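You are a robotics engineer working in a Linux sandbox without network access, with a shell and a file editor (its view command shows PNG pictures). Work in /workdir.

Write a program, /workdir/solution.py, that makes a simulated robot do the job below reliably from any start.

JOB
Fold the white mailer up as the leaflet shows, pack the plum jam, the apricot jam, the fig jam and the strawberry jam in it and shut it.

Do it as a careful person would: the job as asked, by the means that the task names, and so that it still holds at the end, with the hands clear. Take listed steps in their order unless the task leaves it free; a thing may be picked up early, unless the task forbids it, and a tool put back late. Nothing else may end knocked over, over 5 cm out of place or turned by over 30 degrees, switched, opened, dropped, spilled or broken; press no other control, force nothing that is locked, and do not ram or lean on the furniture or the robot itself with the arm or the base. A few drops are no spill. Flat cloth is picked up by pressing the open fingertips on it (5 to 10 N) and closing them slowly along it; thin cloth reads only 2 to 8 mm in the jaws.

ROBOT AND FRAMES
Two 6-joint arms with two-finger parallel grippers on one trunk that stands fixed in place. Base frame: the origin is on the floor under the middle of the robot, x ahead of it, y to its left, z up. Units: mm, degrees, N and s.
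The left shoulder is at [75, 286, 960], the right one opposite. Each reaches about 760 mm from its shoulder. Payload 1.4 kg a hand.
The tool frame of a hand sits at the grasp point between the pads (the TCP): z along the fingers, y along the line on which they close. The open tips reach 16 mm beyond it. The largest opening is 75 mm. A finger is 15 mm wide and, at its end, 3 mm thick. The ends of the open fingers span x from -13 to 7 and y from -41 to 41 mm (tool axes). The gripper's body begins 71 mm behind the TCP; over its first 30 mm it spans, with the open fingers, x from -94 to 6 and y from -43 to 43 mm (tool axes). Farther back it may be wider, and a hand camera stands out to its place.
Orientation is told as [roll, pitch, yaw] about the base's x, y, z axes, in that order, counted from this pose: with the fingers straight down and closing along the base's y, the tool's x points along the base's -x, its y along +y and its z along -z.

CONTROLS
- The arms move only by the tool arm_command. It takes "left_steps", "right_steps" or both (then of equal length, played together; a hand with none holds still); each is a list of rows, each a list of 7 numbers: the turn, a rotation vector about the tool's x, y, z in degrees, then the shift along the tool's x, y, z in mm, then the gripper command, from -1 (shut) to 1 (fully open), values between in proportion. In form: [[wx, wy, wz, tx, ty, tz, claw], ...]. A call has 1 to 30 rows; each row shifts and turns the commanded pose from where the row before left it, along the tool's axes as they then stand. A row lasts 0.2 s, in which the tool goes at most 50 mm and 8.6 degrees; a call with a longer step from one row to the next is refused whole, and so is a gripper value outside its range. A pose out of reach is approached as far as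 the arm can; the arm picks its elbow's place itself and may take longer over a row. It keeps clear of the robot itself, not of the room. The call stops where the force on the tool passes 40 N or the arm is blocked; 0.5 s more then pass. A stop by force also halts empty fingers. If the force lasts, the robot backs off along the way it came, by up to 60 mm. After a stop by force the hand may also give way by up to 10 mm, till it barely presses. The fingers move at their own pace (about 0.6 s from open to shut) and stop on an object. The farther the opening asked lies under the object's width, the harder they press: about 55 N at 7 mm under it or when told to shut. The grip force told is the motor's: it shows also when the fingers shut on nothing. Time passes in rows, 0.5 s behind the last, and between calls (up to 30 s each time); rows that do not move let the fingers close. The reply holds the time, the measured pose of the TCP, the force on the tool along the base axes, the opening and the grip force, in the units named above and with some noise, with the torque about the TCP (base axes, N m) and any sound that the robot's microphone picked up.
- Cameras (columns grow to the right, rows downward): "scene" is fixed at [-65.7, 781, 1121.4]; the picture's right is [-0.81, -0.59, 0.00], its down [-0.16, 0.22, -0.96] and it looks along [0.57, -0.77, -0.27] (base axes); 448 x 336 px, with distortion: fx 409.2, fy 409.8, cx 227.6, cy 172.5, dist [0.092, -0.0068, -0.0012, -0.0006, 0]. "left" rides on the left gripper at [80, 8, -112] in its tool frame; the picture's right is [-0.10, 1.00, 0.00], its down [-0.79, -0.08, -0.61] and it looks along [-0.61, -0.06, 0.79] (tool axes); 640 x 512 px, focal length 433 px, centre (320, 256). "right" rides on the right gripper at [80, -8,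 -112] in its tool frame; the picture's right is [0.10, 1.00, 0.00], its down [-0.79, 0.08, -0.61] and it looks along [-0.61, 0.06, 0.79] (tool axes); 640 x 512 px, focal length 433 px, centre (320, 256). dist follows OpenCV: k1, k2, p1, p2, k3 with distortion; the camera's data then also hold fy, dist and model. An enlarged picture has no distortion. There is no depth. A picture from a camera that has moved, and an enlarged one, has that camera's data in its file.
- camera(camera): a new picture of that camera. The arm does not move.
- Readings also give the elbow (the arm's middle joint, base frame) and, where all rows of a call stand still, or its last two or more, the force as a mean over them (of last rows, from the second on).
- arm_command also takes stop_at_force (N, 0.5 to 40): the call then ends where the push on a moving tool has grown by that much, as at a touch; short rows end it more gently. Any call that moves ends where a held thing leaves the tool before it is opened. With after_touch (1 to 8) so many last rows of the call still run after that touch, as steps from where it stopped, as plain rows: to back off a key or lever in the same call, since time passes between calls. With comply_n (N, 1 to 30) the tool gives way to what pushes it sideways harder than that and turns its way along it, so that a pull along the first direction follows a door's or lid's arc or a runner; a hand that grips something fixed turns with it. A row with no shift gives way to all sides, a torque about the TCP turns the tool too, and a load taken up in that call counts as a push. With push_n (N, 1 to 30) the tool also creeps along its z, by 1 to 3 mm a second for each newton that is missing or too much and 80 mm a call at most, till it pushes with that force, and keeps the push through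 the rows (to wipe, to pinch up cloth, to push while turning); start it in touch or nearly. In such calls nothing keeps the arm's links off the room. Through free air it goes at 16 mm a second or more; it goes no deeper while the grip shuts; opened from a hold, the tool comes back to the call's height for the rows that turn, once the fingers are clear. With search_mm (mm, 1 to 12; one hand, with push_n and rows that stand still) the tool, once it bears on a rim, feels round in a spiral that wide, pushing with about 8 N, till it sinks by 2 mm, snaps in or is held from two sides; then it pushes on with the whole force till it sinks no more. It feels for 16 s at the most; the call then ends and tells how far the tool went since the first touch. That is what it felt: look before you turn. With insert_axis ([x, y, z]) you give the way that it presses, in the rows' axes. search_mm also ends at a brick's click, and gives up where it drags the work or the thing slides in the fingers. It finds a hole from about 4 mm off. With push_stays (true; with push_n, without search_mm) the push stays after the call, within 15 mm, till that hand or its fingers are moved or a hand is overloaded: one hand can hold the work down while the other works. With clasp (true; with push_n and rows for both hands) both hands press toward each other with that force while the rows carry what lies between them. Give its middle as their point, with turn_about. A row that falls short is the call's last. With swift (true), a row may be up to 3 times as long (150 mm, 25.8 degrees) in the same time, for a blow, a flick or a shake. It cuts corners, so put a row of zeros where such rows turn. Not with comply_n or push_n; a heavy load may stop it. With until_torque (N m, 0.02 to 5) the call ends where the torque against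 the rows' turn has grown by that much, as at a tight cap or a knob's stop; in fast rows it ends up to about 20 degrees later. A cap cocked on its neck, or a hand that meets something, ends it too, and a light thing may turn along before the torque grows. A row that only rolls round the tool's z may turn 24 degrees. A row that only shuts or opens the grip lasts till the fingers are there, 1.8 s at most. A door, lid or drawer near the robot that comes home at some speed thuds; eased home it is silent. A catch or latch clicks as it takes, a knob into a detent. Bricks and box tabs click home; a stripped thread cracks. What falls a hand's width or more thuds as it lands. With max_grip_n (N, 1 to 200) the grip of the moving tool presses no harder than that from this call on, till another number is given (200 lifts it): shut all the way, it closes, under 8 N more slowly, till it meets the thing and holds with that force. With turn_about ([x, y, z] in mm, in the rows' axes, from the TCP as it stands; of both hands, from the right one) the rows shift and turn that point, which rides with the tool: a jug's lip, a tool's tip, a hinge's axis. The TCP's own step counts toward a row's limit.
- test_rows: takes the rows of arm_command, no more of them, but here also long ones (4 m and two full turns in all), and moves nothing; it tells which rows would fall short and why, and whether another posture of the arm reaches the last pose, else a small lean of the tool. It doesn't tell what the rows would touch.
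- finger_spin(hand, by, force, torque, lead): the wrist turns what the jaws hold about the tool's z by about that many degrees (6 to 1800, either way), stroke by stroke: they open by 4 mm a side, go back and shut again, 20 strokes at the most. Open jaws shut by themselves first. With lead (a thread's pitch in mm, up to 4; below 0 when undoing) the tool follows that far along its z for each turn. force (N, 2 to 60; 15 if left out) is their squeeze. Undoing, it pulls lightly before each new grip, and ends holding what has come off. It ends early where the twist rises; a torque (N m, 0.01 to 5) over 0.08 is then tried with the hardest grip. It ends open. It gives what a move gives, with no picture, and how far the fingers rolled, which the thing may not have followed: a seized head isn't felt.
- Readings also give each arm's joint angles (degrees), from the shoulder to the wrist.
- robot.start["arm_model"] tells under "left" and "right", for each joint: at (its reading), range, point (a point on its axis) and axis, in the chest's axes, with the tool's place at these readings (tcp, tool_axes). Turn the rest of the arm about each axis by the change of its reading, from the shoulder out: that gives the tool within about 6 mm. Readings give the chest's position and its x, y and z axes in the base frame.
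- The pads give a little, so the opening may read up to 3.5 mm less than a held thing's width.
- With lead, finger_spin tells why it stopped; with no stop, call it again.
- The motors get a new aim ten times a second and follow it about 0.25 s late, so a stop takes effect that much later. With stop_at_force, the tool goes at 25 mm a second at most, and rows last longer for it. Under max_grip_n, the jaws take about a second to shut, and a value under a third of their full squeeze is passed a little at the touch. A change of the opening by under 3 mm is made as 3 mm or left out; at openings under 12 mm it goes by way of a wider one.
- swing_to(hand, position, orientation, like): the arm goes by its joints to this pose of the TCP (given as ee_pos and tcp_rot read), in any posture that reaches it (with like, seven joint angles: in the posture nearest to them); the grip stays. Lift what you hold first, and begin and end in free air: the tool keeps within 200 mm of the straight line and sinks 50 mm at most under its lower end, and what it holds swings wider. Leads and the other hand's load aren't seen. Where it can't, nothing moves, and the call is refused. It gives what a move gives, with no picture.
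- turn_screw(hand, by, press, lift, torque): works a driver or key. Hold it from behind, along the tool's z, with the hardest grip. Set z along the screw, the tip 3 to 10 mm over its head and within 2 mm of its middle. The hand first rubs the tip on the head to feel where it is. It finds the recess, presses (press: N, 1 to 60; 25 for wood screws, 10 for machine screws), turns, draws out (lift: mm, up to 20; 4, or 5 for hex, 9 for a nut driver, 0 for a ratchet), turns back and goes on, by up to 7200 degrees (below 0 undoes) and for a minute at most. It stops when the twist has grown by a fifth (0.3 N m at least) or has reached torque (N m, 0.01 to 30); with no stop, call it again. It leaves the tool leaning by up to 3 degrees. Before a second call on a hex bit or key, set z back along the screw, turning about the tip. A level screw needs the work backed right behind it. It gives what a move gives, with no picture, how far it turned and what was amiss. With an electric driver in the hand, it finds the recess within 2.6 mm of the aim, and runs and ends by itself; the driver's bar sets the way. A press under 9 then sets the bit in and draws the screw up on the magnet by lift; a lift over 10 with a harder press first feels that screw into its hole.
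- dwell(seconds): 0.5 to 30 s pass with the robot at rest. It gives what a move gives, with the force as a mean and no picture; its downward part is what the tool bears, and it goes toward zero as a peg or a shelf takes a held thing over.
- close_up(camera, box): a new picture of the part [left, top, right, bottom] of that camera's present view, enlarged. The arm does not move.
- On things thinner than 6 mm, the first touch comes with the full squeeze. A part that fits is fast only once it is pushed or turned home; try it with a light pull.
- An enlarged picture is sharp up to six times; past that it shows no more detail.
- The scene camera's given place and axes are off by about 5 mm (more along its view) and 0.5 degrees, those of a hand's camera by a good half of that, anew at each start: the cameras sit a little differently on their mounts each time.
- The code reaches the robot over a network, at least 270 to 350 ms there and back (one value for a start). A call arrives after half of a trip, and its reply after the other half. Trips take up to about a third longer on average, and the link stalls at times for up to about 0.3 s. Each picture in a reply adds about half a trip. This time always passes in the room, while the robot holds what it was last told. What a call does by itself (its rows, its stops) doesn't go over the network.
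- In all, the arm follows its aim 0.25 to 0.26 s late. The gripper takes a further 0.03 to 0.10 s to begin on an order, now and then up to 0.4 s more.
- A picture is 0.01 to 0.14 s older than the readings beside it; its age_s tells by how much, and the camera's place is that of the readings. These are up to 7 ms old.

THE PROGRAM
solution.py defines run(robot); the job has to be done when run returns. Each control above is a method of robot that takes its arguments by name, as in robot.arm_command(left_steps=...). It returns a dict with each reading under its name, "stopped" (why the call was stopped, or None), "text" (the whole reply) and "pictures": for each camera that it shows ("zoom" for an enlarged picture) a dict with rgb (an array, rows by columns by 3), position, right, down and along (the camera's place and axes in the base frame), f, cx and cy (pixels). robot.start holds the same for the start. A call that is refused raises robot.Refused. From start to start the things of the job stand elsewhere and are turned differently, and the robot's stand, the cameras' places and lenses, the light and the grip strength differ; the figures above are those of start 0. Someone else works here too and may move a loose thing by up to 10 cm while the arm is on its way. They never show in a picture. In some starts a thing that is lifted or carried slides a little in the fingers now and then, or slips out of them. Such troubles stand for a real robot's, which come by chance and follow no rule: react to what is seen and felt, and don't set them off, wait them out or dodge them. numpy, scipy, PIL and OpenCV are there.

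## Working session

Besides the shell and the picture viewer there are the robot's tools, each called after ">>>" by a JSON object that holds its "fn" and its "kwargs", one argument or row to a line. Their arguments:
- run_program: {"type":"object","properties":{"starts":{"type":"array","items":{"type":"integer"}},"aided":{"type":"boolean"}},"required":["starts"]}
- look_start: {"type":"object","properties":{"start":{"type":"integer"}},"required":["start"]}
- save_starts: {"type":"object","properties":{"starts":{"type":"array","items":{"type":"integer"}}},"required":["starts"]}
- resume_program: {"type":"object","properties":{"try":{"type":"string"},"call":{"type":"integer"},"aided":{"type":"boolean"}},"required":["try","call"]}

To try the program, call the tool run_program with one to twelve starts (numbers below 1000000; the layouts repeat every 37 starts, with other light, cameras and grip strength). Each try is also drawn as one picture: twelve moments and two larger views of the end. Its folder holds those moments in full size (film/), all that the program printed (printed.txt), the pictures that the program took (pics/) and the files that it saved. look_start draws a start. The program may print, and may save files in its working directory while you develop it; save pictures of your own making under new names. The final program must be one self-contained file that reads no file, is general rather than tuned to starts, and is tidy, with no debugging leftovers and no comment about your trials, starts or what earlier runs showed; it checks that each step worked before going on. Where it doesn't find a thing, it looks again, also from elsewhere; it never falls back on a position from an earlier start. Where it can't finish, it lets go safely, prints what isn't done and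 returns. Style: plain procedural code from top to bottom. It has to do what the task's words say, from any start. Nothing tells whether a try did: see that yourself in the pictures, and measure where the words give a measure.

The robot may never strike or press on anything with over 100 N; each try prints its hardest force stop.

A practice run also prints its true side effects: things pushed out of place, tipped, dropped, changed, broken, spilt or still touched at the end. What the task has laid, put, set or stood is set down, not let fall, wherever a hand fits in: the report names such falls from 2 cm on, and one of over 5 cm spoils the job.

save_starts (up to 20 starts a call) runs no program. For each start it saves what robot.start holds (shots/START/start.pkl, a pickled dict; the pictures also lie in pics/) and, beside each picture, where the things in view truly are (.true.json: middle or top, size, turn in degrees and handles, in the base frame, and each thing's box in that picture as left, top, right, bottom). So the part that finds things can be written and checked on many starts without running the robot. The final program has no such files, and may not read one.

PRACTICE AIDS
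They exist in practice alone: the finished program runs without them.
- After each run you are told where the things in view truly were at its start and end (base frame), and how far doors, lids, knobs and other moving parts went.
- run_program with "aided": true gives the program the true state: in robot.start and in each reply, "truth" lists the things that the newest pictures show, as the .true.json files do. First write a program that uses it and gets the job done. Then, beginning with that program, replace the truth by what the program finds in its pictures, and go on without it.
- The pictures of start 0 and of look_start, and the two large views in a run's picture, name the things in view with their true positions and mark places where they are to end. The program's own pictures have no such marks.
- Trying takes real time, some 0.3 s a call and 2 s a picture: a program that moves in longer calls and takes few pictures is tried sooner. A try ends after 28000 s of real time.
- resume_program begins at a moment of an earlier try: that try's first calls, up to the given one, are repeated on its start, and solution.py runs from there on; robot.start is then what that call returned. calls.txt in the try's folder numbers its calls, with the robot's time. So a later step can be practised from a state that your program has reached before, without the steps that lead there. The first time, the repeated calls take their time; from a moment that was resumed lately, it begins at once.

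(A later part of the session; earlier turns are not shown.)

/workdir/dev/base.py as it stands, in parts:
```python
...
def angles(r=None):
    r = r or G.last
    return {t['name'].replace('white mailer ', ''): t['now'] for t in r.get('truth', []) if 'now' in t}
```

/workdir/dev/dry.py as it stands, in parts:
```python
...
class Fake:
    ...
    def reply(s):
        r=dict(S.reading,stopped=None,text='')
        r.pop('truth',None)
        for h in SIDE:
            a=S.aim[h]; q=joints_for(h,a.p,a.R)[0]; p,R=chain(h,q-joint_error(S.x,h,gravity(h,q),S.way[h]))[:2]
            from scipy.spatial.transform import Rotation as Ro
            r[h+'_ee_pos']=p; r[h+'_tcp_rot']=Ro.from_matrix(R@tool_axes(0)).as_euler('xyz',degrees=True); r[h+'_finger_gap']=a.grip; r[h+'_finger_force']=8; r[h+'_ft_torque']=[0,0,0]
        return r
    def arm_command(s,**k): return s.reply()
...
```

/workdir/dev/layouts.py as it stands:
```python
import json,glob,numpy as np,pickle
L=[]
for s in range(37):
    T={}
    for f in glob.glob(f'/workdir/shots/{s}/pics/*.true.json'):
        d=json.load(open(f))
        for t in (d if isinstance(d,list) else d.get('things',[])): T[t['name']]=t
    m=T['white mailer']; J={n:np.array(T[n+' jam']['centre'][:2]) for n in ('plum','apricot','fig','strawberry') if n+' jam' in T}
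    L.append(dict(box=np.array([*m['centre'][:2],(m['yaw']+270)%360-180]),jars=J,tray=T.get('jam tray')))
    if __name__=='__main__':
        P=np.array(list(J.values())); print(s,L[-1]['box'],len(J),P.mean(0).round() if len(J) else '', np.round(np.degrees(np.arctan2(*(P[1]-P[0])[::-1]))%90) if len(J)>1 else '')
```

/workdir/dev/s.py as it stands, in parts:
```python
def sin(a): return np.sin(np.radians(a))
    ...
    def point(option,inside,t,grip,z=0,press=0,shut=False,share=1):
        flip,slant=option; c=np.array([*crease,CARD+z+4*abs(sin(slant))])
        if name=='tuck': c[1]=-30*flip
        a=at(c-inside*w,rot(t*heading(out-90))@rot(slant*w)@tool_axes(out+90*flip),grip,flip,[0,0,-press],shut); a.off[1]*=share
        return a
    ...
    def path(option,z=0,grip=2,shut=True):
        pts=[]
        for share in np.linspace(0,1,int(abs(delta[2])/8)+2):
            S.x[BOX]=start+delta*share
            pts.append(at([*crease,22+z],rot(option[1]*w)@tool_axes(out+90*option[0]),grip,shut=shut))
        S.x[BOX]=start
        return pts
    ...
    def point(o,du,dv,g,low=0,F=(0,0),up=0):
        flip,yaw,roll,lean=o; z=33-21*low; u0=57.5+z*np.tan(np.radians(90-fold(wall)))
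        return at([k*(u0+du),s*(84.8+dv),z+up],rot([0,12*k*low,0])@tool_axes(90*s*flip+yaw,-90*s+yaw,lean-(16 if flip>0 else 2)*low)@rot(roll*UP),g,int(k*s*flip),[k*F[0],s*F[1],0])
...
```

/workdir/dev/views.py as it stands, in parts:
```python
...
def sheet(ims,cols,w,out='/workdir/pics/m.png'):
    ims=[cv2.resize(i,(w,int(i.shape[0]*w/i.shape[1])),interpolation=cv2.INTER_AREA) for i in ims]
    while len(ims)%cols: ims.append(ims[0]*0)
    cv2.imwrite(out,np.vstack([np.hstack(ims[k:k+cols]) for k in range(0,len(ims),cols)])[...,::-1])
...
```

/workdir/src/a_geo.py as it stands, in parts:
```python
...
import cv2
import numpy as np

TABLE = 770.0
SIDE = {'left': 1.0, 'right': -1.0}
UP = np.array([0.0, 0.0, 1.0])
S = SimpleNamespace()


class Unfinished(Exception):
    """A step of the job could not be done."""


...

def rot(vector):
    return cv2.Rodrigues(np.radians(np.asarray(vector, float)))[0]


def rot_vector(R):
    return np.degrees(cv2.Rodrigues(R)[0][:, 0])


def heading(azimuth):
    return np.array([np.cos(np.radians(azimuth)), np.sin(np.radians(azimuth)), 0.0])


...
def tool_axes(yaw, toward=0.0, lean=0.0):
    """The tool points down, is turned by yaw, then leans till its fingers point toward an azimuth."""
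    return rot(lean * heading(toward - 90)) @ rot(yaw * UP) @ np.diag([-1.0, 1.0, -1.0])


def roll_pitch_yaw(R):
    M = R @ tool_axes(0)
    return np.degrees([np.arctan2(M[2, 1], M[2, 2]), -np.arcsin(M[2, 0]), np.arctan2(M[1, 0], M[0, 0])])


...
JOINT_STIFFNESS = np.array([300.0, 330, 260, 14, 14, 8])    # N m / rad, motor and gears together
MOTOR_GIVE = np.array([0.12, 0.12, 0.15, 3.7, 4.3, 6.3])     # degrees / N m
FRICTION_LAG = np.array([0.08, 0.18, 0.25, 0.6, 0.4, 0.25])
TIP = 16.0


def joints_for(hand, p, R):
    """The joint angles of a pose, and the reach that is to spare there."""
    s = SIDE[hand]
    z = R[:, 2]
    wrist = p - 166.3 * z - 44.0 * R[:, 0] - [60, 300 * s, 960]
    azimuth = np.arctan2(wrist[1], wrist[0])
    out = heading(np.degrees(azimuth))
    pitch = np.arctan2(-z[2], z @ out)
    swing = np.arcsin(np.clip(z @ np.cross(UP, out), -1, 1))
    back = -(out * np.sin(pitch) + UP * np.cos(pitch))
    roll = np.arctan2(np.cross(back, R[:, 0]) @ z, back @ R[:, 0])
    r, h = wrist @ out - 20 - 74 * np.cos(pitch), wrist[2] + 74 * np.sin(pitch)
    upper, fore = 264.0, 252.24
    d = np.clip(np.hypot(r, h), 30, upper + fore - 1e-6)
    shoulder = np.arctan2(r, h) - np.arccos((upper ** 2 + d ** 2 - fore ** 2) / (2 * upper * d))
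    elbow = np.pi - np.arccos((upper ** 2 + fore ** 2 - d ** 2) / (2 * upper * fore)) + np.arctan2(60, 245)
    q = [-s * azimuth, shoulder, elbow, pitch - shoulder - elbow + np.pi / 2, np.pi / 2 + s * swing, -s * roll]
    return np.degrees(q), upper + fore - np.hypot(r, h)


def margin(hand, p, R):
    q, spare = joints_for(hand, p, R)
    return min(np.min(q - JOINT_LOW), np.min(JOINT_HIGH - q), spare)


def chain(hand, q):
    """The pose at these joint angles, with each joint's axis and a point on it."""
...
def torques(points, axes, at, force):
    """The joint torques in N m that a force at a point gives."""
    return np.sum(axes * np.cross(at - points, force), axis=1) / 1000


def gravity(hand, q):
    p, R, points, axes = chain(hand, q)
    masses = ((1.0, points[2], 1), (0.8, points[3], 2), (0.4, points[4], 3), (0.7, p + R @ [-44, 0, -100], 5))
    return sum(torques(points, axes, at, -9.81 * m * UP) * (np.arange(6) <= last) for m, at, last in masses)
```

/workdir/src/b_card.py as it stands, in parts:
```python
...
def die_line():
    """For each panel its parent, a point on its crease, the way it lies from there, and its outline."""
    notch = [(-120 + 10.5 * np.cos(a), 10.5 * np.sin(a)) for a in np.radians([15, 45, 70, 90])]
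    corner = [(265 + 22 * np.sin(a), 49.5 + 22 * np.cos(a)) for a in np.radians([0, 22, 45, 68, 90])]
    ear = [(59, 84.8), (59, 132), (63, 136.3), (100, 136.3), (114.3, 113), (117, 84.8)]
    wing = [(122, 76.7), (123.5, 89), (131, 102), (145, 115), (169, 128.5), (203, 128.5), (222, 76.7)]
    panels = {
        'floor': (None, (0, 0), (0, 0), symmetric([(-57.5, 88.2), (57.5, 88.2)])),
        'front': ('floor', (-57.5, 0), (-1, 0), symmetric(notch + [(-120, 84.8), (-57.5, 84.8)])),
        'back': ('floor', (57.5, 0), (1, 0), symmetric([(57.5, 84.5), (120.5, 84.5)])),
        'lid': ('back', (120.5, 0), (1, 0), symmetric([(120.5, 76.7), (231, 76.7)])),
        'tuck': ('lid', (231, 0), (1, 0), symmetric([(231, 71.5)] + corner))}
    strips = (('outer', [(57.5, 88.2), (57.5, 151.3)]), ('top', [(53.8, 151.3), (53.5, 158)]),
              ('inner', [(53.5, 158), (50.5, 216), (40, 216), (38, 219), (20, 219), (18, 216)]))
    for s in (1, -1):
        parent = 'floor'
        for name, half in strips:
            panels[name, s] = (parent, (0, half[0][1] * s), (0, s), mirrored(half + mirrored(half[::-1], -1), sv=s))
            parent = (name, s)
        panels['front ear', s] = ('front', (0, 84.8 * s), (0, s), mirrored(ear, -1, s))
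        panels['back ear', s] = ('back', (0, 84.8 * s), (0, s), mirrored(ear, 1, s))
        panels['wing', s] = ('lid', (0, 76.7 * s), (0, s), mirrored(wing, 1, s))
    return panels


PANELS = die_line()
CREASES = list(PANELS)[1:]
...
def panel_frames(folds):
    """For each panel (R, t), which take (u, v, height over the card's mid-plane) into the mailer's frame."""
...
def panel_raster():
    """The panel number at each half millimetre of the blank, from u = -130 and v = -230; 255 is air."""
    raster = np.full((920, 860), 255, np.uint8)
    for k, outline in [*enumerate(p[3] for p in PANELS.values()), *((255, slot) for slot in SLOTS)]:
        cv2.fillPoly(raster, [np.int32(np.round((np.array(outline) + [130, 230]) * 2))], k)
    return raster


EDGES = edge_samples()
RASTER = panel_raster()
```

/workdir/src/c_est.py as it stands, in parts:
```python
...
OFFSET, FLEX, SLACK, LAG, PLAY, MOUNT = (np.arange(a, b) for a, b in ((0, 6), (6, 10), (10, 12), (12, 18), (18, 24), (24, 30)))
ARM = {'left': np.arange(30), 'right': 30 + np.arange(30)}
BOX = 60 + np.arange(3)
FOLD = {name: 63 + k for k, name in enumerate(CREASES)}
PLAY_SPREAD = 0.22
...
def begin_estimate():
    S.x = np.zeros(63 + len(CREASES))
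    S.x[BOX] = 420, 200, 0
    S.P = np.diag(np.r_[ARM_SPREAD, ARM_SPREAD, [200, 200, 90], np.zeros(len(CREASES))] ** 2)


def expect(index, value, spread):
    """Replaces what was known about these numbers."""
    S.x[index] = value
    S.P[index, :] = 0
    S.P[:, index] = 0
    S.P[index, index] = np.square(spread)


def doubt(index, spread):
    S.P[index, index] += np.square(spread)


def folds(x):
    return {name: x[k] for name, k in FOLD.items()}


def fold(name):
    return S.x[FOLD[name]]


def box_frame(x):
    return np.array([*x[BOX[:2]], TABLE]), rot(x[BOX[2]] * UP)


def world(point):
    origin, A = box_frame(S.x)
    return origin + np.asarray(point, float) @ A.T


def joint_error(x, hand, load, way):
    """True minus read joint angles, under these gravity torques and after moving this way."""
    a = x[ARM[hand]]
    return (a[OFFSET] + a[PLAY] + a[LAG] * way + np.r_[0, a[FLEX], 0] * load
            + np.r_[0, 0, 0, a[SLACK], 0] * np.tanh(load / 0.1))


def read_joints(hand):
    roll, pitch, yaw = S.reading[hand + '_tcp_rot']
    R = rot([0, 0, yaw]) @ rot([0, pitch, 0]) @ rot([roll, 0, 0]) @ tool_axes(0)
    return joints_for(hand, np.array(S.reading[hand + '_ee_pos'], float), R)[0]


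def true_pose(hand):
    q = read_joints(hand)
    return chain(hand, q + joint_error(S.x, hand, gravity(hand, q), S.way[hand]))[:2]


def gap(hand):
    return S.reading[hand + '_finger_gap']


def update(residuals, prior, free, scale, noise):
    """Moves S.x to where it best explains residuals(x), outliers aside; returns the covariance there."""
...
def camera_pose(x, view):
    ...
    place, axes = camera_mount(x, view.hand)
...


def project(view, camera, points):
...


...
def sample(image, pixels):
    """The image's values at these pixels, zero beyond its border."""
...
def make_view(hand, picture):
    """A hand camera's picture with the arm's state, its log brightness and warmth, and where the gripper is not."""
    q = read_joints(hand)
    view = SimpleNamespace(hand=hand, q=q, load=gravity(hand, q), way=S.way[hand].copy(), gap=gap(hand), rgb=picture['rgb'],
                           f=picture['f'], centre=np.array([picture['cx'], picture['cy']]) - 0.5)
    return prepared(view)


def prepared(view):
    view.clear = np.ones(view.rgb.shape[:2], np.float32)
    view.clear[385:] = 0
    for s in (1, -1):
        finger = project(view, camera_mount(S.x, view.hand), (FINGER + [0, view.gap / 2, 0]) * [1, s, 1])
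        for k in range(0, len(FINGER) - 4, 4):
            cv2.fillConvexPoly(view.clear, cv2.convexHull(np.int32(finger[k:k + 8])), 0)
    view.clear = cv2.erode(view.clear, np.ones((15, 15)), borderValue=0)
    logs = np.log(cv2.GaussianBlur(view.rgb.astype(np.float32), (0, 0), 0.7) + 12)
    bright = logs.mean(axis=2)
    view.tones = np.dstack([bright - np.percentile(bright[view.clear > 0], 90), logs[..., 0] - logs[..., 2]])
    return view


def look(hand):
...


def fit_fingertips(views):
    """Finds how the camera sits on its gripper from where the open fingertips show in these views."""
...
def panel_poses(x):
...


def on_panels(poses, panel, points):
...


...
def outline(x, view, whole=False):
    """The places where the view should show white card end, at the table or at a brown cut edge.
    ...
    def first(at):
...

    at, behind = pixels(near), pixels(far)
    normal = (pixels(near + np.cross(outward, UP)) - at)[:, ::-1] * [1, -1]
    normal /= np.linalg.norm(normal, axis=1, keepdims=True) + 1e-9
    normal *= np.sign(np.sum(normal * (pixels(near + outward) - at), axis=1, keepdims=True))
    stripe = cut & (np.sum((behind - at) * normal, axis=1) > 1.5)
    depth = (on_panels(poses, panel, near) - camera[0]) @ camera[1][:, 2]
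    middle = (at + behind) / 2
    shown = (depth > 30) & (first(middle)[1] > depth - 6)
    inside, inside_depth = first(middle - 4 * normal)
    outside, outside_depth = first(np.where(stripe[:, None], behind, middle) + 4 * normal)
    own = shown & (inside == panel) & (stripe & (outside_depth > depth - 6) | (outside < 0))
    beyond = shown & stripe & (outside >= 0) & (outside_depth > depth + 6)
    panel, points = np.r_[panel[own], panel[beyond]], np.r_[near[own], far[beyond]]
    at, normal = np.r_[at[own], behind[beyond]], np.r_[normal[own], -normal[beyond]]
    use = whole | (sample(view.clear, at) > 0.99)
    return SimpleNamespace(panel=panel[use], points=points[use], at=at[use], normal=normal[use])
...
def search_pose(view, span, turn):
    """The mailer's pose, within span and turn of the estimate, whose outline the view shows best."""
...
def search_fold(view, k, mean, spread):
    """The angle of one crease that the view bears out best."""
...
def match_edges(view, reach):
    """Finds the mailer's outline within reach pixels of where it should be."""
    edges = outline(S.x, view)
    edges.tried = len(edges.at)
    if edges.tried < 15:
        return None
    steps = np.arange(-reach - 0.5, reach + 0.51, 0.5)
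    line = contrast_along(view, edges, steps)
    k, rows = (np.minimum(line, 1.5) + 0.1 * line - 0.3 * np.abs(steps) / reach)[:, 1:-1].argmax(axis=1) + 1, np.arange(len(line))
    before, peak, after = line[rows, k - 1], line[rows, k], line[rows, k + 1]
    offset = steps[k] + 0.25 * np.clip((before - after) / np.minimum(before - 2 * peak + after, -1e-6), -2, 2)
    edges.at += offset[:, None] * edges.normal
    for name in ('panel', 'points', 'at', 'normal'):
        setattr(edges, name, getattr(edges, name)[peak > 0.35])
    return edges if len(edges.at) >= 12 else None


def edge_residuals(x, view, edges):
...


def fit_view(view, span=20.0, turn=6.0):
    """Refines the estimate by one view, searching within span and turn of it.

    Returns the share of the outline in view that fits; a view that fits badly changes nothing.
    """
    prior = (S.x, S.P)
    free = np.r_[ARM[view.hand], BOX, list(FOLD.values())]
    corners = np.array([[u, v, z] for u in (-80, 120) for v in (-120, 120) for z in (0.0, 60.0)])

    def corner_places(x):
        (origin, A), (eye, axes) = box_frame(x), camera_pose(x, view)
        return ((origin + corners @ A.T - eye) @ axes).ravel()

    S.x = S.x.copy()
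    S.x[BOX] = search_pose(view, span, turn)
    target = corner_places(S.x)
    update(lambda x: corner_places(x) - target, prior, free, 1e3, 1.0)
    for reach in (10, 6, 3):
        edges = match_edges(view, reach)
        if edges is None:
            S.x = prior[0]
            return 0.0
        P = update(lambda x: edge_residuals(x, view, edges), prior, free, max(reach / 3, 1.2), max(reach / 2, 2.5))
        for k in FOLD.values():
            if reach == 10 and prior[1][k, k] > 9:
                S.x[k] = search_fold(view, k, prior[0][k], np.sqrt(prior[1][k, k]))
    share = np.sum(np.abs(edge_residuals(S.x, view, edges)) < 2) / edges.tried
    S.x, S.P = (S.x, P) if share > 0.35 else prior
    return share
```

```bash
cd /workdir && cp -r src dev/src_v2 && python3 - <<'E'
import re
p='src/a_geo.py'; s=open(p).read()
s=s.replace('''import numpy as np

TABLE = 770.0
SIDE = {'left': 1.0, 'right': -1.0}
''','''import numpy as np
from scipy.spatial.distance import cdist

TABLE = 770.0
SIDE = {'left': 1, 'right': -1}
OTHER = {'left': 'right', 'right': 'left'}
''')
s=s.replace('''class Unfinished(Exception):''','''class Upset(Exception):
    """A stroke went wrong and can be tried again."""


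class Unfinished(Exception):''')
s=s.replace('''def rot(vector):''','''def sin(angle):
    return np.sin(np.radians(angle))


def cos(angle):
    return np.cos(np.radians(angle))


def rot(vector):''')
s=s.replace("np.array([np.cos(np.radians(azimuth)), np.sin(np.radians(azimuth)), 0.0])","np.array([cos(azimuth), sin(azimuth), 0.0])")
s=s.replace('''def rot_vector(R):''','''def cross(a, b):
    return np.array([a[1] * b[2] - a[2] * b[1], a[2] * b[0] - a[0] * b[2], a[0] * b[1] - a[1] * b[0]])


def rot_vector(R):''')
s=s.replace("z @ np.cross(UP, out)","z @ cross(UP, out)").replace("np.cross(back, R[:, 0])","cross(back, R[:, 0])")
s=s.replace('''TIP = 16.0
''','''TIP = 16.0
FINGER_BALLS = np.array([(1, 2, 11, 5), (-4, 3, -3, 8), (-2, 5, -18, 8), (-18, 5, -18, 8), (-6, 9, -38, 12), (-30, 9, -38, 12),
                         (-8, 12, -55, 14), (-48, 12, -55, 14)], float)
BODY_BALLS = np.array([(x, y, -81, 15) for x in (-79, -56, -32, -9) for y in (-28, 0, 28)]
                      + [(x, y, -82, 11) for x in (-58, -27) for y in (-49, 49)] + [(-44, 0, z, 30) for z in (-115, -150, -185)]
                      + [(15, 3, -133, 8), (45, 6, -126, 8), (80, 8, -112, 19)], float)
FINGERS = 2 * len(FINGER_BALLS)
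''')
s=s.rstrip()+'''


def bulk(hand, p, R, opening):
    """Rows of (x, y, z, radius): balls that fill the fingers, then the gripper and its camera, then the forearm."""
    finger = FINGER_BALLS + [0, opening / 2, 0, 0]
    own = np.r_[finger, finger * [1, -1, 1, 1], BODY_BALLS * [1, SIDE[hand], 1, 1]]
    elbow, wrist, knuckle = chain(hand, joints_for(hand, p, R)[0])[2][2:5]
    arm = np.r_[np.linspace(knuckle, wrist, 3), np.linspace(wrist, elbow, 7)[1:]]
    return np.r_[np.c_[p + own[:, :3] @ R.T, own[:, 3]], np.c_[arm, np.full(len(arm), 35.0)]]


def outward(hand, point):
    """The azimuth from the arm's foot to a point."""
    return np.degrees(np.arctan2(point[1] - 300 * SIDE[hand], point[0] - 60))


'''
open(p,'w').write(s)

p='src/b_card.py'; s=open(p).read()
s=s.replace('''RASTER = panel_raster()
''','''RASTER = panel_raster()
SPOTS = np.array([(RASTER[row, column], column / 2 - 130, row / 2 - 230) for row in range(0, 920, 20) for column in range(0, 860, 20)
                  if RASTER[row, column] < 255] + EDGES[::2, :3].tolist())
''')
s=s.replace("(-120 + 10.5 * np.cos(a), 10.5 * np.sin(a)) for a in np.radians([15, 45, 70, 90])","(-120 + 10.5 * cos(a), 10.5 * sin(a)) for a in (15, 45, 70, 90)")
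s=s.replace("(265 + 22 * np.sin(a), 49.5 + 22 * np.cos(a)) for a in np.radians([0, 22, 45, 68, 90])","(265 + 22 * sin(a), 49.5 + 22 * cos(a)) for a in (0, 22, 45, 68, 90)")
open(p,'w').write(s.rstrip()+'\n\n\n')

p='src/c_est.py'; s=open(p).read()
s=s.replace('''def box_frame(x):''','''def spread(name):
    return np.sqrt(S.P[FOLD[name], FOLD[name]])


def box_frame(x):''')
s=s.replace('''    """A hand camera's picture with the arm's state, its log brightness and warmth, and where the gripper is not."""
    q = read_joints(hand)
    view = SimpleNamespace(hand=hand, q=q, load=gravity(hand, q), way=S.way[hand].copy(), gap=gap(hand), rgb=picture['rgb'],
                           f=picture['f'], centre=np.array([picture['cx'], picture['cy']]) - 0.5)
    return prepared(view)


def prepared(view):
''','''    """A hand camera's picture with the state of the arms."""
    q, other = read_joints(hand), OTHER[hand]
    return prepared(SimpleNamespace(hand=hand, q=q, load=gravity(hand, q), way=S.way[hand].copy(), gap=gap(hand), rgb=picture['rgb'],
                                    f=picture['f'], centre=np.array([picture['cx'], picture['cy']]) - 0.5,
                                    other=bulk(other, *true_pose(other), gap(other))))


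def prepared(view):
    """Adds to a view where neither hand hides anything, and its log brightness and warmth."""
''')
s=s.replace('''    view.clear = cv2.erode(''','''    camera = camera_pose(S.x, view)
    for ball, pixel in zip(view.other, project(view, camera, view.other[:, :3])):
        depth = (ball[:3] - camera[0]) @ camera[1][:, 2]
        if depth > 40:
            cv2.circle(view.clear, np.int32(pixel).tolist(), int((ball[3] + 4) * view.f / depth), 0, -1)
    view.clear = cv2.erode(''')
s=s.replace("bright[view.clear > 0], 90)","bright[:385], 92)")
s=s.replace("first(middle)[1] > depth - 6","first(middle)[1] > depth - 1.5")
i=s.index('def fit_view')
s=s[:i]+'''def jump_to(view, pose, free):
    """Moves the estimate till the view shows the mailer as at this pose; returns the prior that goes with that.

    Where the errors of the arm cannot explain so long a jump, the mailer has been moved.
    """
    corners = np.array([[u, v, z] for u in (-80, 120) for v in (-120, 120) for z in (0.0, 60.0)])

    def corner_places(x):
        (origin, A), (eye, axes) = box_frame(x), camera_pose(x, view)
        return ((origin + corners @ A.T - eye) @ axes).ravel()

    mean, P = S.x, S.P.copy()
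    found = mean.copy()
    found[BOX] = pose
    for moved in (False, True):
        S.x = found
        P[BOX, BOX] += moved * np.square([60.0, 60.0, 15.0])
        update(lambda x: corner_places(x) - corner_places(found), (mean, P), free, 1e3, 2.0)
        jump = (S.x - mean)[free]
        if jump @ np.linalg.pinv(P[np.ix_(free, free)]) @ jump < 25:
            break
    return mean, P


def fit_view(view, span=20.0, turn=6.0):
    """Refines the estimate by one view, searching within span and turn of it.

    Returns the share of the outline in view that fits. A crease that was in doubt stays so unless its panel fits.
    """
    free = np.r_[ARM[view.hand], BOX, list(FOLD.values())]
    unsure = [name for name in CREASES if spread(name) > 3]
    mean, P = prior = jump_to(view, search_pose(view, span, turn), free)
    for reach in (10, 6, 3):
        edges = match_edges(view, reach)
        if edges is None:
            return 0.0
        S.P = update(lambda x: edge_residuals(x, view, edges), prior, free, max(reach / 3, 1.2), max(reach / 2, 2.5))
        for k in [FOLD[name] for name in unsure if reach == 10]:
            S.x[k] = search_fold(view, k, mean[k], np.sqrt(P[k, k]))
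    fitting = edges.panel[np.abs(edge_residuals(S.x, view, edges)) < 2]
    for name in unsure:
        number, k = list(PANELS).index(name), FOLD[name]
        if np.sum(fitting == number) < max(5, 0.4 * np.sum(edges.tried == number)):
            expect(k, mean[k], np.sqrt(P[k, k]))
    return len(fitting) / max(len(edges.tried), 40)


def best_fit(view, searches):
    """Fits a view by one (start, span, turn) after another till it fits well, and keeps the best; tells whether that is good enough."""
    x, P = S.x, S.P
    best = (0.4, x, P)
    for start, span, turn in searches:
        S.x, S.P = x.copy(), P.copy()
        S.x[BOX] = start
        share = fit_view(view, span, turn)
        if share > best[0] + 0.12 * (best[1] is not x):
            best = (share, S.x, S.P)
        if best[0] > 0.6:
            break
    S.x, S.P = best[1:]
    return S.x is not x


'''
s=s.replace('''    edges.tried = len(edges.at)
    if edges.tried < 15:''','''    edges.tried = edges.panel
    if len(edges.at) < 15:''')
open(p,'w').write(s)
p='dev/views.py'; s=open(p).read()
s=s.replace("    return prepared(","    d.setdefault('other',np.zeros((0,4)))\n    return prepared(")
open(p,'w').write(s)
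E
time python3 dev/vtest.py $(ls runs/07[0-7]_start35/v*.pkl | awk 'NR%3==0'); cat dev/top.py; ls runs/074_start0; ls shots/3 shots/3/pics
```

```text
071 v367 0.80 0.92 [ 1.9 -0.6 -0.4] tL -39±28
071 v367 0.80 0.75 [ 0.3 -0.1 -1. ] tL 13±27
071 v397 0.77 0.66 [-0.5 -2.1  1.1] tL -27±30
071 v397 0.77 0.60 [-1.2  1.3  1.2] tL 22±26
073 v183 0.14 0.11 [  5.4 -22.5   0.3] iR 16±30
073 v183 0.14 0.00 [-0.2 -4.2 -0.1] front 24±30
073 v221 0.61 0.71 [-2.2  2.8 -0.8] front 1±1
075 v183 0.62 0.71 [0.7 0.1 0.2] feR -38±30
075 v215 0.75 0.68 [ 0.4 -0.9  0.5] feL 29±30
077 v356 0.34 0.72 [-6.2  0.7  0.8] beL -7±3
077 v356 0.34 0.79 [-5.3  0.4  0.5] iR -1±4
077 v384 0.72 0.71 [-0.5 -1.3 -2.8] wR 7±3
077 v384 0.72 0.70 [ 3.3  0.  -0.3] iR -10±4
38 pos [1.1 2.5 3.8 5.4] fold [ 1.7 11.7 24.9 30.4]
import sys; sys.path.insert(0,'/workdir/dev')
from views import *
from layouts import L
ims=[]
x,y=np.meshgrid(np.arange(100,900,3.),np.arange(620,-480,-3.),indexing='xy'); G=np.dstack([x,y,x*0+770])
for s in range(37):
    st=pickle.load(open(f'/workdir/shots/{s}/start.pkl','rb')); im=np.zeros(G.shape,np.uint8)
    for c in ('scene','right','left'):
        p=st['pictures'][c]; d=G-p['position']; z=d@p['along']; a,b=d@p['right']/z,d@p['down']/z
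        if 'dist' in p: r=a*a+b*b; k=1+p['dist'][0]*r+p['dist'][1]*r*r; a,b=a*k,b*k
        uv=np.dstack([p['cx']+p['f']*a,p['cy']+p['f']*b]); w=sample(p['rgb'],uv); ok=(z>0)&(w.max(2)>(0 if c=='scene' else 70))&((uv[...,1]<385)|(c=='scene')); im[ok]=w[ok]
    for X in (200,300,400,500,600,700,800): cv2.line(im,((X-100)//3,0),((X-100)//3,8),(255,0,0),1)
    for X in (300,600): cv2.line(im,((X-100)//3,0),((X-100)//3,400),(0,0,255),1)
    cv2.line(im,(0,620//3),(300,620//3),(0,0,255),1)
    cv2.putText(im,str(s),(5,30),0,.9,(255,0,0),2); ims.append(im)
sheet(ims,10,198)
calls.txt
cp_cal.pkl
film
film.png
log.txt
pics
printed.txt
snaps.txt
solution.py
v003.pkl
v005.pkl
v007.pkl
v009.pkl
v011.pkl
v013.pkl
v015.pkl
v017.pkl
v019.pkl
v023.pkl
v025.pkl
v027.pkl
v029.pkl
v031.pkl
v033.pkl
v038.pkl
v040.pkl
shots/3:
pics
start.pkl

shots/3/pics:
000_left.json
000_left.png
000_left.true.json
000_right.json
000_right.png
000_right.true.json
000_scene.json
000_scene.png
000_scene.true.json
real	1m7.325s
user	1m21.348s
sys	0m1.941s
```

```bash
cd /workdir && cat > src/d_move.py <<'E'
# ---------------------------------------------------------------- moving

def aim(pose, grip, force=(0, 0, 0), off=(0, 0, TIP), shut=False):
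    """A way point: the true pose, the opening, and the force to give there at a point of the tool.

    With shut the jaws are told to close all the way, and the opening is the one that they should stop at.
    """
    return SimpleNamespace(p=np.asarray(pose[0], float), R=pose[1], grip=grip, force=np.asarray(force, float),
                           off=np.asarray(off, float), shut=shut)


def at(point, axes, grip=0.0, finger=0, force=(0, 0, 0), shut=False):
    """A way point told in the mailer's frame: where the fingertips are, or the inner edge of one of them."""
    A = box_frame(S.x)[1]
    R = A @ axes
    off = [0, finger * (grip / 2 + 0.7), TIP]
    return aim((world(point) - R @ off, R), grip, A @ np.asarray(force, float), off, shut)


def on(panel, angles, point, axes, grip, force=(0, 0, 0), shut=False):
    """A way point that rides with a panel when the creases stand at these angles; told as for the flat blank."""
    R, t = panel_frames({**folds(S.x), **angles})[panel]
    return at(t + R @ np.asarray(point, float), R @ axes, grip, 0, force, shut)


def shifted(point, shift):
    return aim((point.p + shift, point.R), point.grip, shut=point.shut)


def take_reading(reply):
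    """Keeps a reply, and follows the way that each joint last moved and what that does to its play."""
    S.reading = reply
    S.clicked |= 'click' in reply['text']
    for hand in SIDE:
        q = read_joints(hand)
        kept = np.ones(len(S.x))
        kept[ARM[hand][PLAY]] = np.exp(-np.abs(q - S.joints[hand]) / 30)
        S.x = S.x * kept
        S.P = S.P * np.outer(kept, kept) + np.diag((1 - kept ** 2) * PLAY_SPREAD ** 2)
        S.way[hand] = np.clip(S.way[hand] + (q - S.joints[hand]) / 0.4, -1, 1)
        S.joints[hand] = q


def felt(hand):
    return np.linalg.norm(S.reading[hand + '_contact_force'])


def squeeze(hand):
    return S.reading[hand + '_finger_force']


def forget_aim(hand):
    """After a stop the commanded pose is no longer known, and is reckoned from the readings."""
    q = read_joints(hand)
    p, _, points, axes = chain(hand, q)
    load = torques(points, axes, p, S.reading[hand + '_contact_force']) + axes @ S.reading[hand + '_ft_torque']
    S.command[hand], S.reckoned[hand] = chain(hand, q - MOTOR_GIVE * load)[:2], True
    S.aim[hand] = aim(true_pose(hand), S.aim[hand].grip, shut=S.aim[hand].shut)


def claw(point):
    return -1.0 if point.shut else float(np.clip(point.grip / 37.5 - 1, -1, 1))


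def rows_through(hand, points):
    """Rows for arm_command, with the arm's errors and its give under each point's force allowed for."""
    rows, way, last = [], S.way[hand], joints_for(hand, S.aim[hand].p, S.aim[hand].R)[0]
    for point in points:
        q = joints_for(hand, point.p, point.R)[0]
        way, last = np.clip(way + (q - last) / 0.4, -1, 1), q
        give = np.degrees(torques(*chain(hand, q)[2:], point.p + point.R @ point.off, point.force) / JOINT_STIFFNESS)
        p, R = chain(hand, q - joint_error(S.x, hand, gravity(hand, q), way) + give + FRICTION_LAG * way)[:2]
        p0, R0 = S.command[hand]
        turn, shift = rot_vector(R0.T @ R), p - p0
        count = int(max(np.linalg.norm(turn) / 8.5, np.linalg.norm(shift) / 49)) + 1
        for k in range(count):
            rows.append([*(turn / count).tolist(), *((R0 @ rot(turn * k / count)).T @ shift / count).tolist(), claw(point)])
        S.command[hand], S.aim[hand] = (p, R), point
    return rows


def between(last, points, step):
    """The way points with straight steps of at most this length filled in."""
    out = []
    for point in points:
        turn = rot_vector(last.R.T @ point.R)
        count = int(max(np.linalg.norm(point.p - last.p) / step, np.linalg.norm(turn) / min(7, step / 2),
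                        np.linalg.norm(point.force - last.force) / 3)) + 1
        for share in np.arange(1, count + 1) / count:
            p, grip, force, off = (a + (b - a) * share for a, b in (
                (last.p, point.p), (last.grip, point.grip), (last.force, point.force), (last.off, point.off)))
            out.append(aim((p, last.R @ rot(turn * share)), grip, force, off, point.shut))
        last = point
    return out


def drive(ways, step=30.0, rest=1, grip_limit=None):
    """Takes one hand or both through their way points, with some rows of rest at the end.

    A hand that holds the mailer down takes up its push again after a stop. Card that comes out of the jaws is no
    reason to give up, as long as no jar is being carried.
    """
    ways = {hand: between(S.aim[hand], points, step) for hand, points in ways.items()}
    if min(margin(hand, point.p, point.R) for hand, points in ways.items() for point in points) < -1:
        raise Upset('a way point is out of reach')
    count = max(map(len, ways.values())) + rest
    ways = {hand: points + points[-1:] * (count - len(points)) for hand, points in ways.items()}
    done = 0
    while done < count:
        for hand, point in S.holding.items():
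            if hand not in ways and S.aim[hand] is not point:
                take_reading(S.robot.arm_command(**{hand + '_steps': rows_through(hand, [point])}))
        rows = {hand + '_steps': rows_through(hand, points[done:done + 24])[:30] for hand, points in ways.items()}
        length = max(map(len, rows.values()))
        for own in rows.values():
            own += [[0.0] * 6 + own[-1][6:]] * (length - len(own))
        take_reading(S.robot.arm_command(**rows, **({'max_grip_n': grip_limit} if grip_limit else {})))
        if not S.reading['stopped'] and 'out of reach' not in S.reading['text']:
            done += 24
            continue
        for hand in SIDE:
            forget_aim(hand)
        row = re.search(r'stopped in row (\d+).*left the tool', S.reading['text'])
        if S.carrying or not row:
            raise Upset('the arm was stopped')
        done += max(int(row[1]) - 1, 1)


def move(hand, points, step=30.0, rest=1, grip_limit=None):
    drive({hand: points}, step, rest, grip_limit)


def set_jaws(hand, opening, grip_limit=200, shut=False, rows=4):
    """Moves the jaws alone."""
    last = S.aim[hand]
    S.aim[hand] = aim((last.p, last.R), opening, last.force, last.off, shut)
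    take_reading(S.robot.arm_command(**{hand + '_steps': [[0.0] * 6 + [claw(S.aim[hand])]] * rows}, max_grip_n=grip_limit))


# ---------------------------------------------------------------- choosing postures and ways

def card_points(x):
    return on_panels(panel_poses(x), SPOTS[:, 0].astype(int), np.c_[SPOTS[:, 1:], np.zeros(len(SPOTS))])


def bulks(hand, points):
    return np.vstack([bulk(hand, point.p, point.R, point.grip) for point in points])


def to_things(points):
    """How far these points are from the robot's stand, the leaflet beyond the blank, the tray and the jars."""
    height = points[:, 2] - TABLE
    gaps = [np.maximum(points[:, 0] - 130, height - 130), S.far + 0.3 * height - points[:, 0]]
    if S.tray is not None:
        gaps.append(np.maximum(np.abs((points - S.tray[0]) @ S.tray[1])[:, :2].max(axis=1) - 90, height - 12))
    gaps += [np.maximum(np.linalg.norm(points[:, :2] - jar, axis=1) - 28, height - 56) for jar in S.jars]
    return np.min(gaps, axis=0)


def room(hand, points, card, other=None, first=FINGERS):
    """The least room that the hand has at these way points. The fingers may touch the card unless first is 0."""
    least = np.inf
    for point in points:
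        balls = bulk(hand, point.p, point.R, point.grip)
        places, radii = balls[:, :3], balls[:, 3]
        gaps = to_things(places)
        gaps[first:] = np.min([gaps[first:], places[first:, 2] - TABLE - 5, cdist(places[first:], card).min(axis=1) - 2], axis=0)
        if other is not None:
            gaps = np.minimum(gaps, (cdist(places, other[:, :3]) - other[:, 3]).min(axis=1) - 32)
        least = min(least, np.min(gaps - radii))
        if point.force[2] < -10:
            least = min(least, places[:FINGERS:len(FINGER_BALLS), 0].min() - S.edge)
    return least


def easiest(hand, options, keys, other=None, further=lambda option: []):
    """Of (cost, option) pairs the one whose key way points are best reached and have room.

    The plan that is returned has a score: 14 is the best, and under 0 it may well fail. The further way points only
    have to be reached.
    """
    card, best = card_points(S.x), (-25.0, options[0][1])
    for cost, option in sorted(options, key=lambda pair: pair[0]):
        if 14 - cost <= best[0]:
            break
        points, score = keys(option), 14 - cost
        for point in points + further(option):
            reach = margin(hand, point.p, point.R)
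            score = min(score, reach - cost - 3 * max(4 - reach, 0))
            if score <= best[0]:
                break
        else:
            best = max(best, (score + min(room(hand, points, card, other) - 8, 0), option), key=lambda pair: pair[0])
    return SimpleNamespace(hand=hand, score=best[0], option=best[1], keys=keys(best[1]))


def other_hand(hand):
    return bulks(OTHER[hand], [S.aim[OTHER[hand]]])


def swing(hand, start, end):
    """Way points that turn the joints evenly from one way point to another."""
    first, last = joints_for(hand, start.p, start.R)[0], joints_for(hand, end.p, end.R)[0]
    count = int(np.abs(last - first).max() / 5) + 1
    return [aim(chain(hand, q)[:2], end.grip, shut=end.shut) for q in np.linspace(first, last, count + 1)[1:-1]] + [end]


def go(hand, point, rest=1):
    """Goes through free air to a way point, by as high a way as it takes to keep clear."""
    start, card, other, ways = S.aim[hand], card_points(S.x), other_hand(hand), []
    need = min(20, room(hand, [start, point], card, other, 0) - 2)
    for lift in (0, 40, 80, 130):
        ends = [shifted(end, UP * min(lift, max(TABLE + 90 + lift - end.p[2], 0))) for end in (start, point)]
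        if lift == 0 or min(margin(hand, end.p, end.R) for end in ends) > 0:
            way = [ends[0], *swing(hand, *ends), point] if lift else swing(hand, start, point)
            ways.append((room(hand, way, card, other, 0), way))
            if ways[-1][0] >= need:
                break
    move(hand, max(ways, key=lambda pair: pair[0])[1], rest=rest)
    if S.reckoned[hand]:
        p, R = S.command[hand]
        like = np.insert(joints_for(hand, p, R)[0], 2, 0)
        try:
            take_reading(S.robot.swing_to(hand=hand, position=p.tolist(), orientation=roll_pitch_yaw(R).tolist(), like=like.tolist()))
            S.reckoned[hand] = False
        except S.robot.Refused:
            pass


def park(hand):
    s = SIDE[hand]
    point = aim((np.array([290, 470 * s, 980]), tool_axes(10 * s)), 75)
    if np.linalg.norm(S.aim[hand].p - point.p) > 30:
        go(hand, point)


def withdraw(hand):
    """Lets go of whatever the hand is at, and draws it back along its fingers and up."""
    S.holding.pop(hand, None)
    for _ in range(3):
        last = S.aim[hand] = aim(true_pose(hand), gap(hand))
        if last.p[2] > TABLE + 165:
            return
        eased = aim((last.p + 2 * UP, last.R), min(last.grip + 16, 75))
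        back = shifted(eased, 35 * UP - 35 * last.R[:, 2])
        high = shifted(back, UP * max(TABLE + 170 - back.p[2], 0))
        try:
            return move(hand, [eased] * 4 + [point for point in (back, high) if margin(hand, point.p, point.R) > 0], 12, 1, 200)
        except Upset:
            pass


E
cat > src/e_find.py <<'E'
# ---------------------------------------------------------------- finding things

JAR_TOP = TABLE + 52
JAR_RADIUS = 22.5


def vantage(hand, target, yaw, toward, lean, distance):
    """The way point from which the camera sees the target just beyond the fingertips, or nearly; angles count from outward."""
    azimuth = outward(hand, target)
    R = tool_axes(azimuth + yaw, azimuth + toward, lean)
    for nearer in range(0, 160, 20):
        p = target - nearer * heading(azimuth) - R @ (np.array([80, 0, -111]) + distance * np.array([-0.44, 0, 0.9]))
        if margin(hand, p, R) > 4 and room(hand, [aim((p, R), 75)], card_points(S.x), other_hand(hand), 0) > 15:
            return aim((p, R), 75)
    return None


def views_of(hand, target, postures):
    """Takes a picture of the target from each of these postures that can be had."""
    for posture in postures:
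        point = vantage(hand, target, *posture)
        if point is not None:
            go(hand, point, rest=2)
            yield look(hand)


def follow(view):
    """Fits a view near the estimate, or farther off in case the mailer has been moved."""
    return best_fit(view, [(S.x[BOX], 20, 6), (S.x[BOX], 60, 12), (S.x[BOX], 135, 30)])


def see(view):
    """Follows the mailer in a view after it has been handled."""
    doubt(BOX, (4, 4, 1.5))
    for name, k in FOLD.items():
        if abs(fold(name)) > 10 and name not in S.locked:
            S.P[k, k] = max(S.P[k, k], 2.5 ** 2)
    return follow(view)


def survey(hand, names=()):
    """Looks from above, and then from elsewhere, till the mailer and the angles of these creases have been seen."""
    if OTHER[hand] not in S.holding:
        park(OTHER[hand])
    postures = [(0, 0, 15, 310), (70, 0, 20, 290), (-70, 0, 20, 290), (0, 0, 35, 290), (60, 80, 25, 290), (-60, -80, 25, 290), (0, 0, 0, 330)]
    for view in views_of(hand, world([40, 0, 20]), postures):
        if see(view) and all(spread(name) < 5 for name in names):
            return
    raise Upset('the mailer cannot be made out')


def check(hand, angles):
    """Sees what a stroke has made of these creases, which should now be near these angles."""
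    for name, angle in angles.items():
        expect(FOLD[name], angle, 30)
    if not see(look(hand)) or any(spread(name) > 5 for name in angles):
        survey(hand, angles)


def approach(hand, start):
    """Goes to where a stroke starts, and makes sure from there that the mailer is where it was planned for."""
    if OTHER[hand] not in S.holding:
        park(OTHER[hand])
    planned = start()
    go(hand, planned, rest=2)
    if not see(look(hand)):
        survey(hand)
        go(hand, start())
    if np.linalg.norm(start().p - planned.p) > 25:
        raise Upset('the mailer has been moved')


def find_blank():
    for target in ((410, 200), (420, 320), (400, 70), (520, 200), (320, 200)):
        for view in views_of('left', np.array([*target, TABLE]), [(0, 0, 0, 330), (0, 0, 20, 330)]):
            expect(BOX, (*target, 0), (200, 200, 90))
            if best_fit(view, [((*target, azimuth), 170, 20) for azimuth in (0, 40, -40, 80, -80, 120, -120, 160, -160)]):
                if len(outline(S.x, view).at) > 120:
                    return
    raise Unfinished('the mailer was not found')


def calibrate(hand):
    """Learns the arm's errors by looking at the flat blank in several postures; returns the views that showed it."""
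    middle = world([20, 0, 0])
    middle[0] = np.clip(middle[0], 380, 450)
    if hand == 'left':
        postures = [(80, 0, 15, 240), (60, 90, 25, 240), (0, -90, 25, 240), (-80, 0, 10, 260), (-70, -90, 20, 220), (0, 90, 25, 220),
                    (0, 180, 10, 240), (0, 0, 25, 240)]
    else:
        middle[1] = min(middle[1] - 50, 200)
        postures = [(0, 0, 20, 300), (-90, 0, 30, 240), (-90, 0, 42, 220), (-50, 20, 35, 240), (50, -20, 35, 240), (90, 0, 38, 240)]
    park(OTHER[hand])
    views = [view for view in views_of(hand, middle, postures) if follow(view)]
    if len(views) < 3:
        raise Unfinished(f'the {hand} camera does not show the blank')
    fit_fingertips(views)
    return views


def find_table_edge(views):
    """The x at which the table's colour, as it shows round the blank, ends toward the robot."""
    xs = np.arange(100.0, 460, 4)
    x, y = np.meshgrid(xs, S.x[BOX[1]] + np.arange(-300.0, 300, 6))
    grid, poses, votes = np.dstack([x, y, np.full_like(x, TABLE)]), panel_poses(S.x), np.zeros(len(xs))
    to_card = cdist(grid.reshape(-1, 3), card_points(S.x)).min(axis=1).reshape(x.shape)
    for view in views:
        camera, edges = camera_pose(S.x, view), outline(S.x, view)
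        beside = (edges.at + 12 * edges.normal)[on_panels(poses, edges.panel, edges.points)[:, 0] > S.x[BOX[0]] - 60]
        if len(beside) > 20:
            pixels = project(view, camera, grid)
            unlike = np.abs((sample(view.tones, pixels) - np.median(sample(view.tones, beside), axis=0)) / [0.35, 0.22]).max(axis=2)
            votes += np.sum(np.clip(2 - 2 * unlike, -1, 1) * (sample(view.clear, pixels) > 0.99) * (to_card > 12), axis=0)
    return np.clip(xs[np.argmax(np.cumsum(votes[::-1])[::-1])], 140, S.x[BOX[0]] - 80)


def lid_scores(view, middle, half, cell):
    """For a grid in the plane of the jars' lids, how much each place looks like the middle of an even, yellow disc."""
    rim = int(30 / cell)
    steps = np.arange(-int(half / cell) - rim, int(half / cell) + rim + 1) * cell
    x, y = np.meshgrid(middle[0] + steps, middle[1] + steps)
    pixels = project(view, camera_pose(S.x, view), np.dstack([x, y, np.full_like(x, JAR_TOP)]))
    colours = cv2.GaussianBlur(np.log(sample(view.rgb.astype(np.float32), pixels) + 12), (0, 0), 0.7)
    seen = np.float32(sample(view.clear, pixels) > 0.99)

    def ring(image, radius, azimuth):
        column, row = rim + np.int32(np.round(radius / cell * heading(azimuth)[:2]))
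        return image[row:row + len(steps) - 2 * rim, column:column + len(steps) - 2 * rim]

    total = 0
    for azimuth in range(0, 360, 12):
        core, inside, outside = (ring(colours, JAR_RADIUS + d, azimuth) for d in (-9, -3, 2))
        edge = np.minimum(np.abs(inside - outside).max(axis=2) / 0.2, 1) - np.minimum(np.abs(inside - core).max(axis=2) / 0.3, 1)
        total += edge * np.clip((core[..., 1] - core[..., 2]) / 0.15, 0.3, 1) * ring(seen, JAR_RADIUS, azimuth)
    return cv2.GaussianBlur(total / 30, (0, 0), 1 / cell), np.dstack([x, y])[rim:-rim, rim:-rim]


def lids_in(view, middle, half, cell=1.5):
    """The (score, middle) of the jars' lids that a view shows, the clearest first."""
    scores, grid = lid_scores(view, middle, half, cell)
    lids = []
    while scores.max() > 0.3:
        best = np.unravel_index(scores.argmax(), scores.shape)
        lids.append((scores[best], grid[best]))
        scores[np.linalg.norm(grid - grid[best], axis=2) < 40] = 0
    return lids


E
cat > dev/ftest.py <<'E'
import sys,time; sys.path.insert(0,'/workdir/dev')
from views import *
from layouts import L
np.set_printoptions(precision=1,suppress=True,linewidth=200)
ims=[]
for s in (0,18,21,26):
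    F=sorted(glob.glob(f'/workdir/runs/074_start{s}/v*.pkl'))
    V=[load(f)[0] for f in F]; x1,P1=S.x.copy(),S.P.copy()
    e=find_table_edge(V[:15]); print(s,'edge',e,'minx',card_points(S.x)[:,0].min(),'maxx',card_points(S.x)[:,0].max())
    x,y=np.meshgrid(np.arange(100,700,2.),S.x[BOX[1]]+np.arange(350,-350,-2.)); G=np.dstack([x,y,x*0+770]); acc=[]
    for v in V[:15]:
        px=project(v,camera_pose(S.x,v),G); w=sample(v.rgb,px).astype(float); w[sample(v.clear,px)<.99]=np.nan; acc.append(w)
    im=np.uint8(np.nan_to_num(np.nanmedian(acc,0))); cv2.line(im,(int(e-100)//2,0),(int(e-100)//2,400),(0,0,255),1); ims.append(im)
    for v in V[15:]:
        t=time.time(); r=lids_in(v,(480,-170),280); print('  ',round(time.time()-t,1),[(round(float(a),2),b) for a,b in r])
    print('   true',list(L[s]['jars'].values()))
    begin_estimate(); S.x[BOX]=410,200,0; t=time.time()
    ok=best_fit(V[0],[((410,200,a),170,20) for a in (0,40,-40,80,-80,120,-120,160,-160)]); print('   blank',ok,S.x[BOX],L[s]['box'],len(outline(S.x,V[0]).at),round(time.time()-t,1))
sheet(ims,4,300)
E
python3 dev/ftest.py 2>&1 | grep -v -i warn
```

```text
  im=np.uint8(np.nan_to_num(np.nanmedian(acc,0))); cv2.line(im,(int(e-100)//2,0),(int(e-100)//2,400),(0,0,255),1); ims.append(im)
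0 edge 212.0 minx 191.36107590197796 maxx 623.0027690459838
   0.6 [(0.37, array([ 628.5, -389. ])), (0.34, array([ 447., -317.])), (0.34, array([ 408., -164.])), (0.33, array([ 436.5, -206. ])), (0.33, array([ 417. , -243.5])), (0.33, array([ 480., -350.])), (0.32, array([544.5,  83.5])), (0.31, array([ 562.5, -347. ])), (0.31, array([ 484.5, -255.5]))]
   0.6 [(0.37, array([ 418.5, -242. ])), (0.36, array([ 459. , -183.5])), (0.36, array([ 475.5, -278. ])), (0.35, array([612. , -60.5])), (0.33, array([ 409.5, -144.5])), (0.32, array([ 519. , -279.5])), (0.32, array([ 517.5, -323. ])), (0.31, array([447., -26.])), (0.3, array([ 712.5, -326. ]))]
   true [array([ 530., -301.]), array([ 502., -226.]), array([ 427., -255.]), array([ 456., -330.])]
   blank True [362.3 235.4 -39.7] [382. 237. -41.] 136 1.6
18 edge 196.86259274832435 minx 146.70071668249946 maxx 567.5853280963352
   0.5 [(0.39, array([ 396. , -288.5])), (0.37, array([ 430.5, -261.5])), (0.36, array([ 462. , -327.5])), (0.35, array([ 403.5, -207.5])), (0.33, array([ 465. , -282.5])), (0.32, array([ 483. , -366.5])), (0.32, array([480. , -54.5]))]
   0.5 [(0.38, array([ 433.5, -258.5])), (0.38, array([ 438., -218.])), (0.37, array([ 502.5, -257. ])), (0.33, array([ 406.5, -191. ]))]
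   true [array([ 507., -273.]), array([ 439., -230.]), array([ 396., -297.]), array([ 463., -340.])]
   blank True [270.   65.3   3.5] [278.  58.   7.] 153 0.5
21 edge 348.0 minx 275.5380327239747 maxx 707.2685499087593
   0.5 [(0.39, array([ 414. , -183.5])), (0.38, array([ 457.5, -279.5])), (0.36, array([ 478.5, -159.5])), (0.36, array([ 439.5, -219.5])), (0.34, array([ 390. , -141.5])), (0.34, array([ 430.5, -108.5])), (0.33, array([354., -65.])), (0.33, array([ 375. , -198.5])), (0.33, array([454.5, -60.5]))]
   0.5 [(0.41, array([ 436.5, -147.5])), (0.4, array([ 459., -266.])), (0.38, array([ 415.5, -182. ])), (0.36, array([ 432., -107.])), (0.35, array([ 607.5, -306.5])), (0.33, array([715.5,  43. ])), (0.33, array([ 391.5, -126.5])), (0.33, array([ 505.5, -266. ])), (0.3, array([ 565.5, -308. ])), (0.3, array([403.5, -77. ])), (0.3, array([ 516. , -123.5]))]
   true [array([ 485., -204.]), array([ 503., -126.]), array([ 425., -108.]), array([ 407., -186.])]
   blank True [539.  171.6 141.8] [525. 167. 141.] 210 2.7
26 edge 232.0 minx 167.349508327839 maxx 610.0907330898556
   0.4 [(0.42, array([510. ,  50.5])), (0.36, array([ 421.5, -308. ])), (0.35, array([ 490.5, -339.5])), (0.34, array([ 451.5, -237.5])), (0.33, array([ 405., -239.])), (0.32, array([ 415.5, -116. ])), (0.3, array([ 574.5, -393.5]))]
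   0.4 [(0.4, array([ 454.5, -234.5])), (0.35, array([ 408., -224.])), (0.34, array([673.5,  31. ])), (0.34, array([ 523.5, -264.5])), (0.33, array([ 567., -116.])), (0.33, array([ 457.5, -276.5])), (0.31, array([ 531. , -309.5])), (0.31, array([511.5,  68.5])), (0.31, array([729.,  55.]))]
   true [array([ 416., -317.]), array([ 488., -352.]), array([ 523., -280.]), array([ 451., -245.])]
   blank True [384.4  73.2  74.3] [390.  75.  76.] 149 1.5
```

View /workdir/pics/m.png

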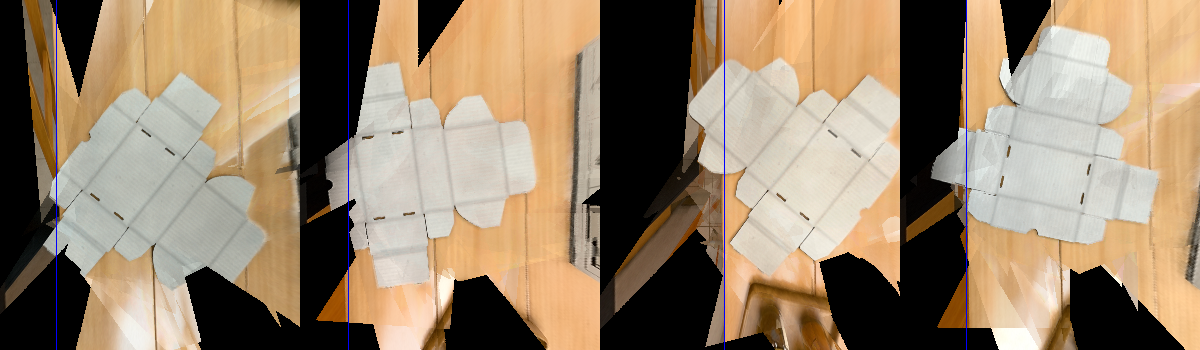

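```bash
cd /workdir && cat > dev/jtest.py <<'E'
import sys,time; sys.path.insert(0,'/workdir/dev')
from views import *
from layouts import L
ims=[]
for s in (0,18,21,26):
    f=sorted(glob.glob(f'/workdir/runs/074_start{s}/v*.pkl'))[-2]; v=load(f)[0]
    m=np.mean(list(L[s]['jars'].values()),0)
    x,y=np.meshgrid(m[0]+np.arange(-120,120,.6),m[1]+np.arange(120,-120,-.6)); im=sample(v.rgb,project(v,camera_pose(S.x,v),np.dstack([x,y,x*0+822])))
    cv2.circle(im,(45,45),int(22.5/.6),(0,0,255),1); ims.append(im)
sheet(ims,4,400)
E
python3 dev/jtest.py
```

```text
(no output)
```

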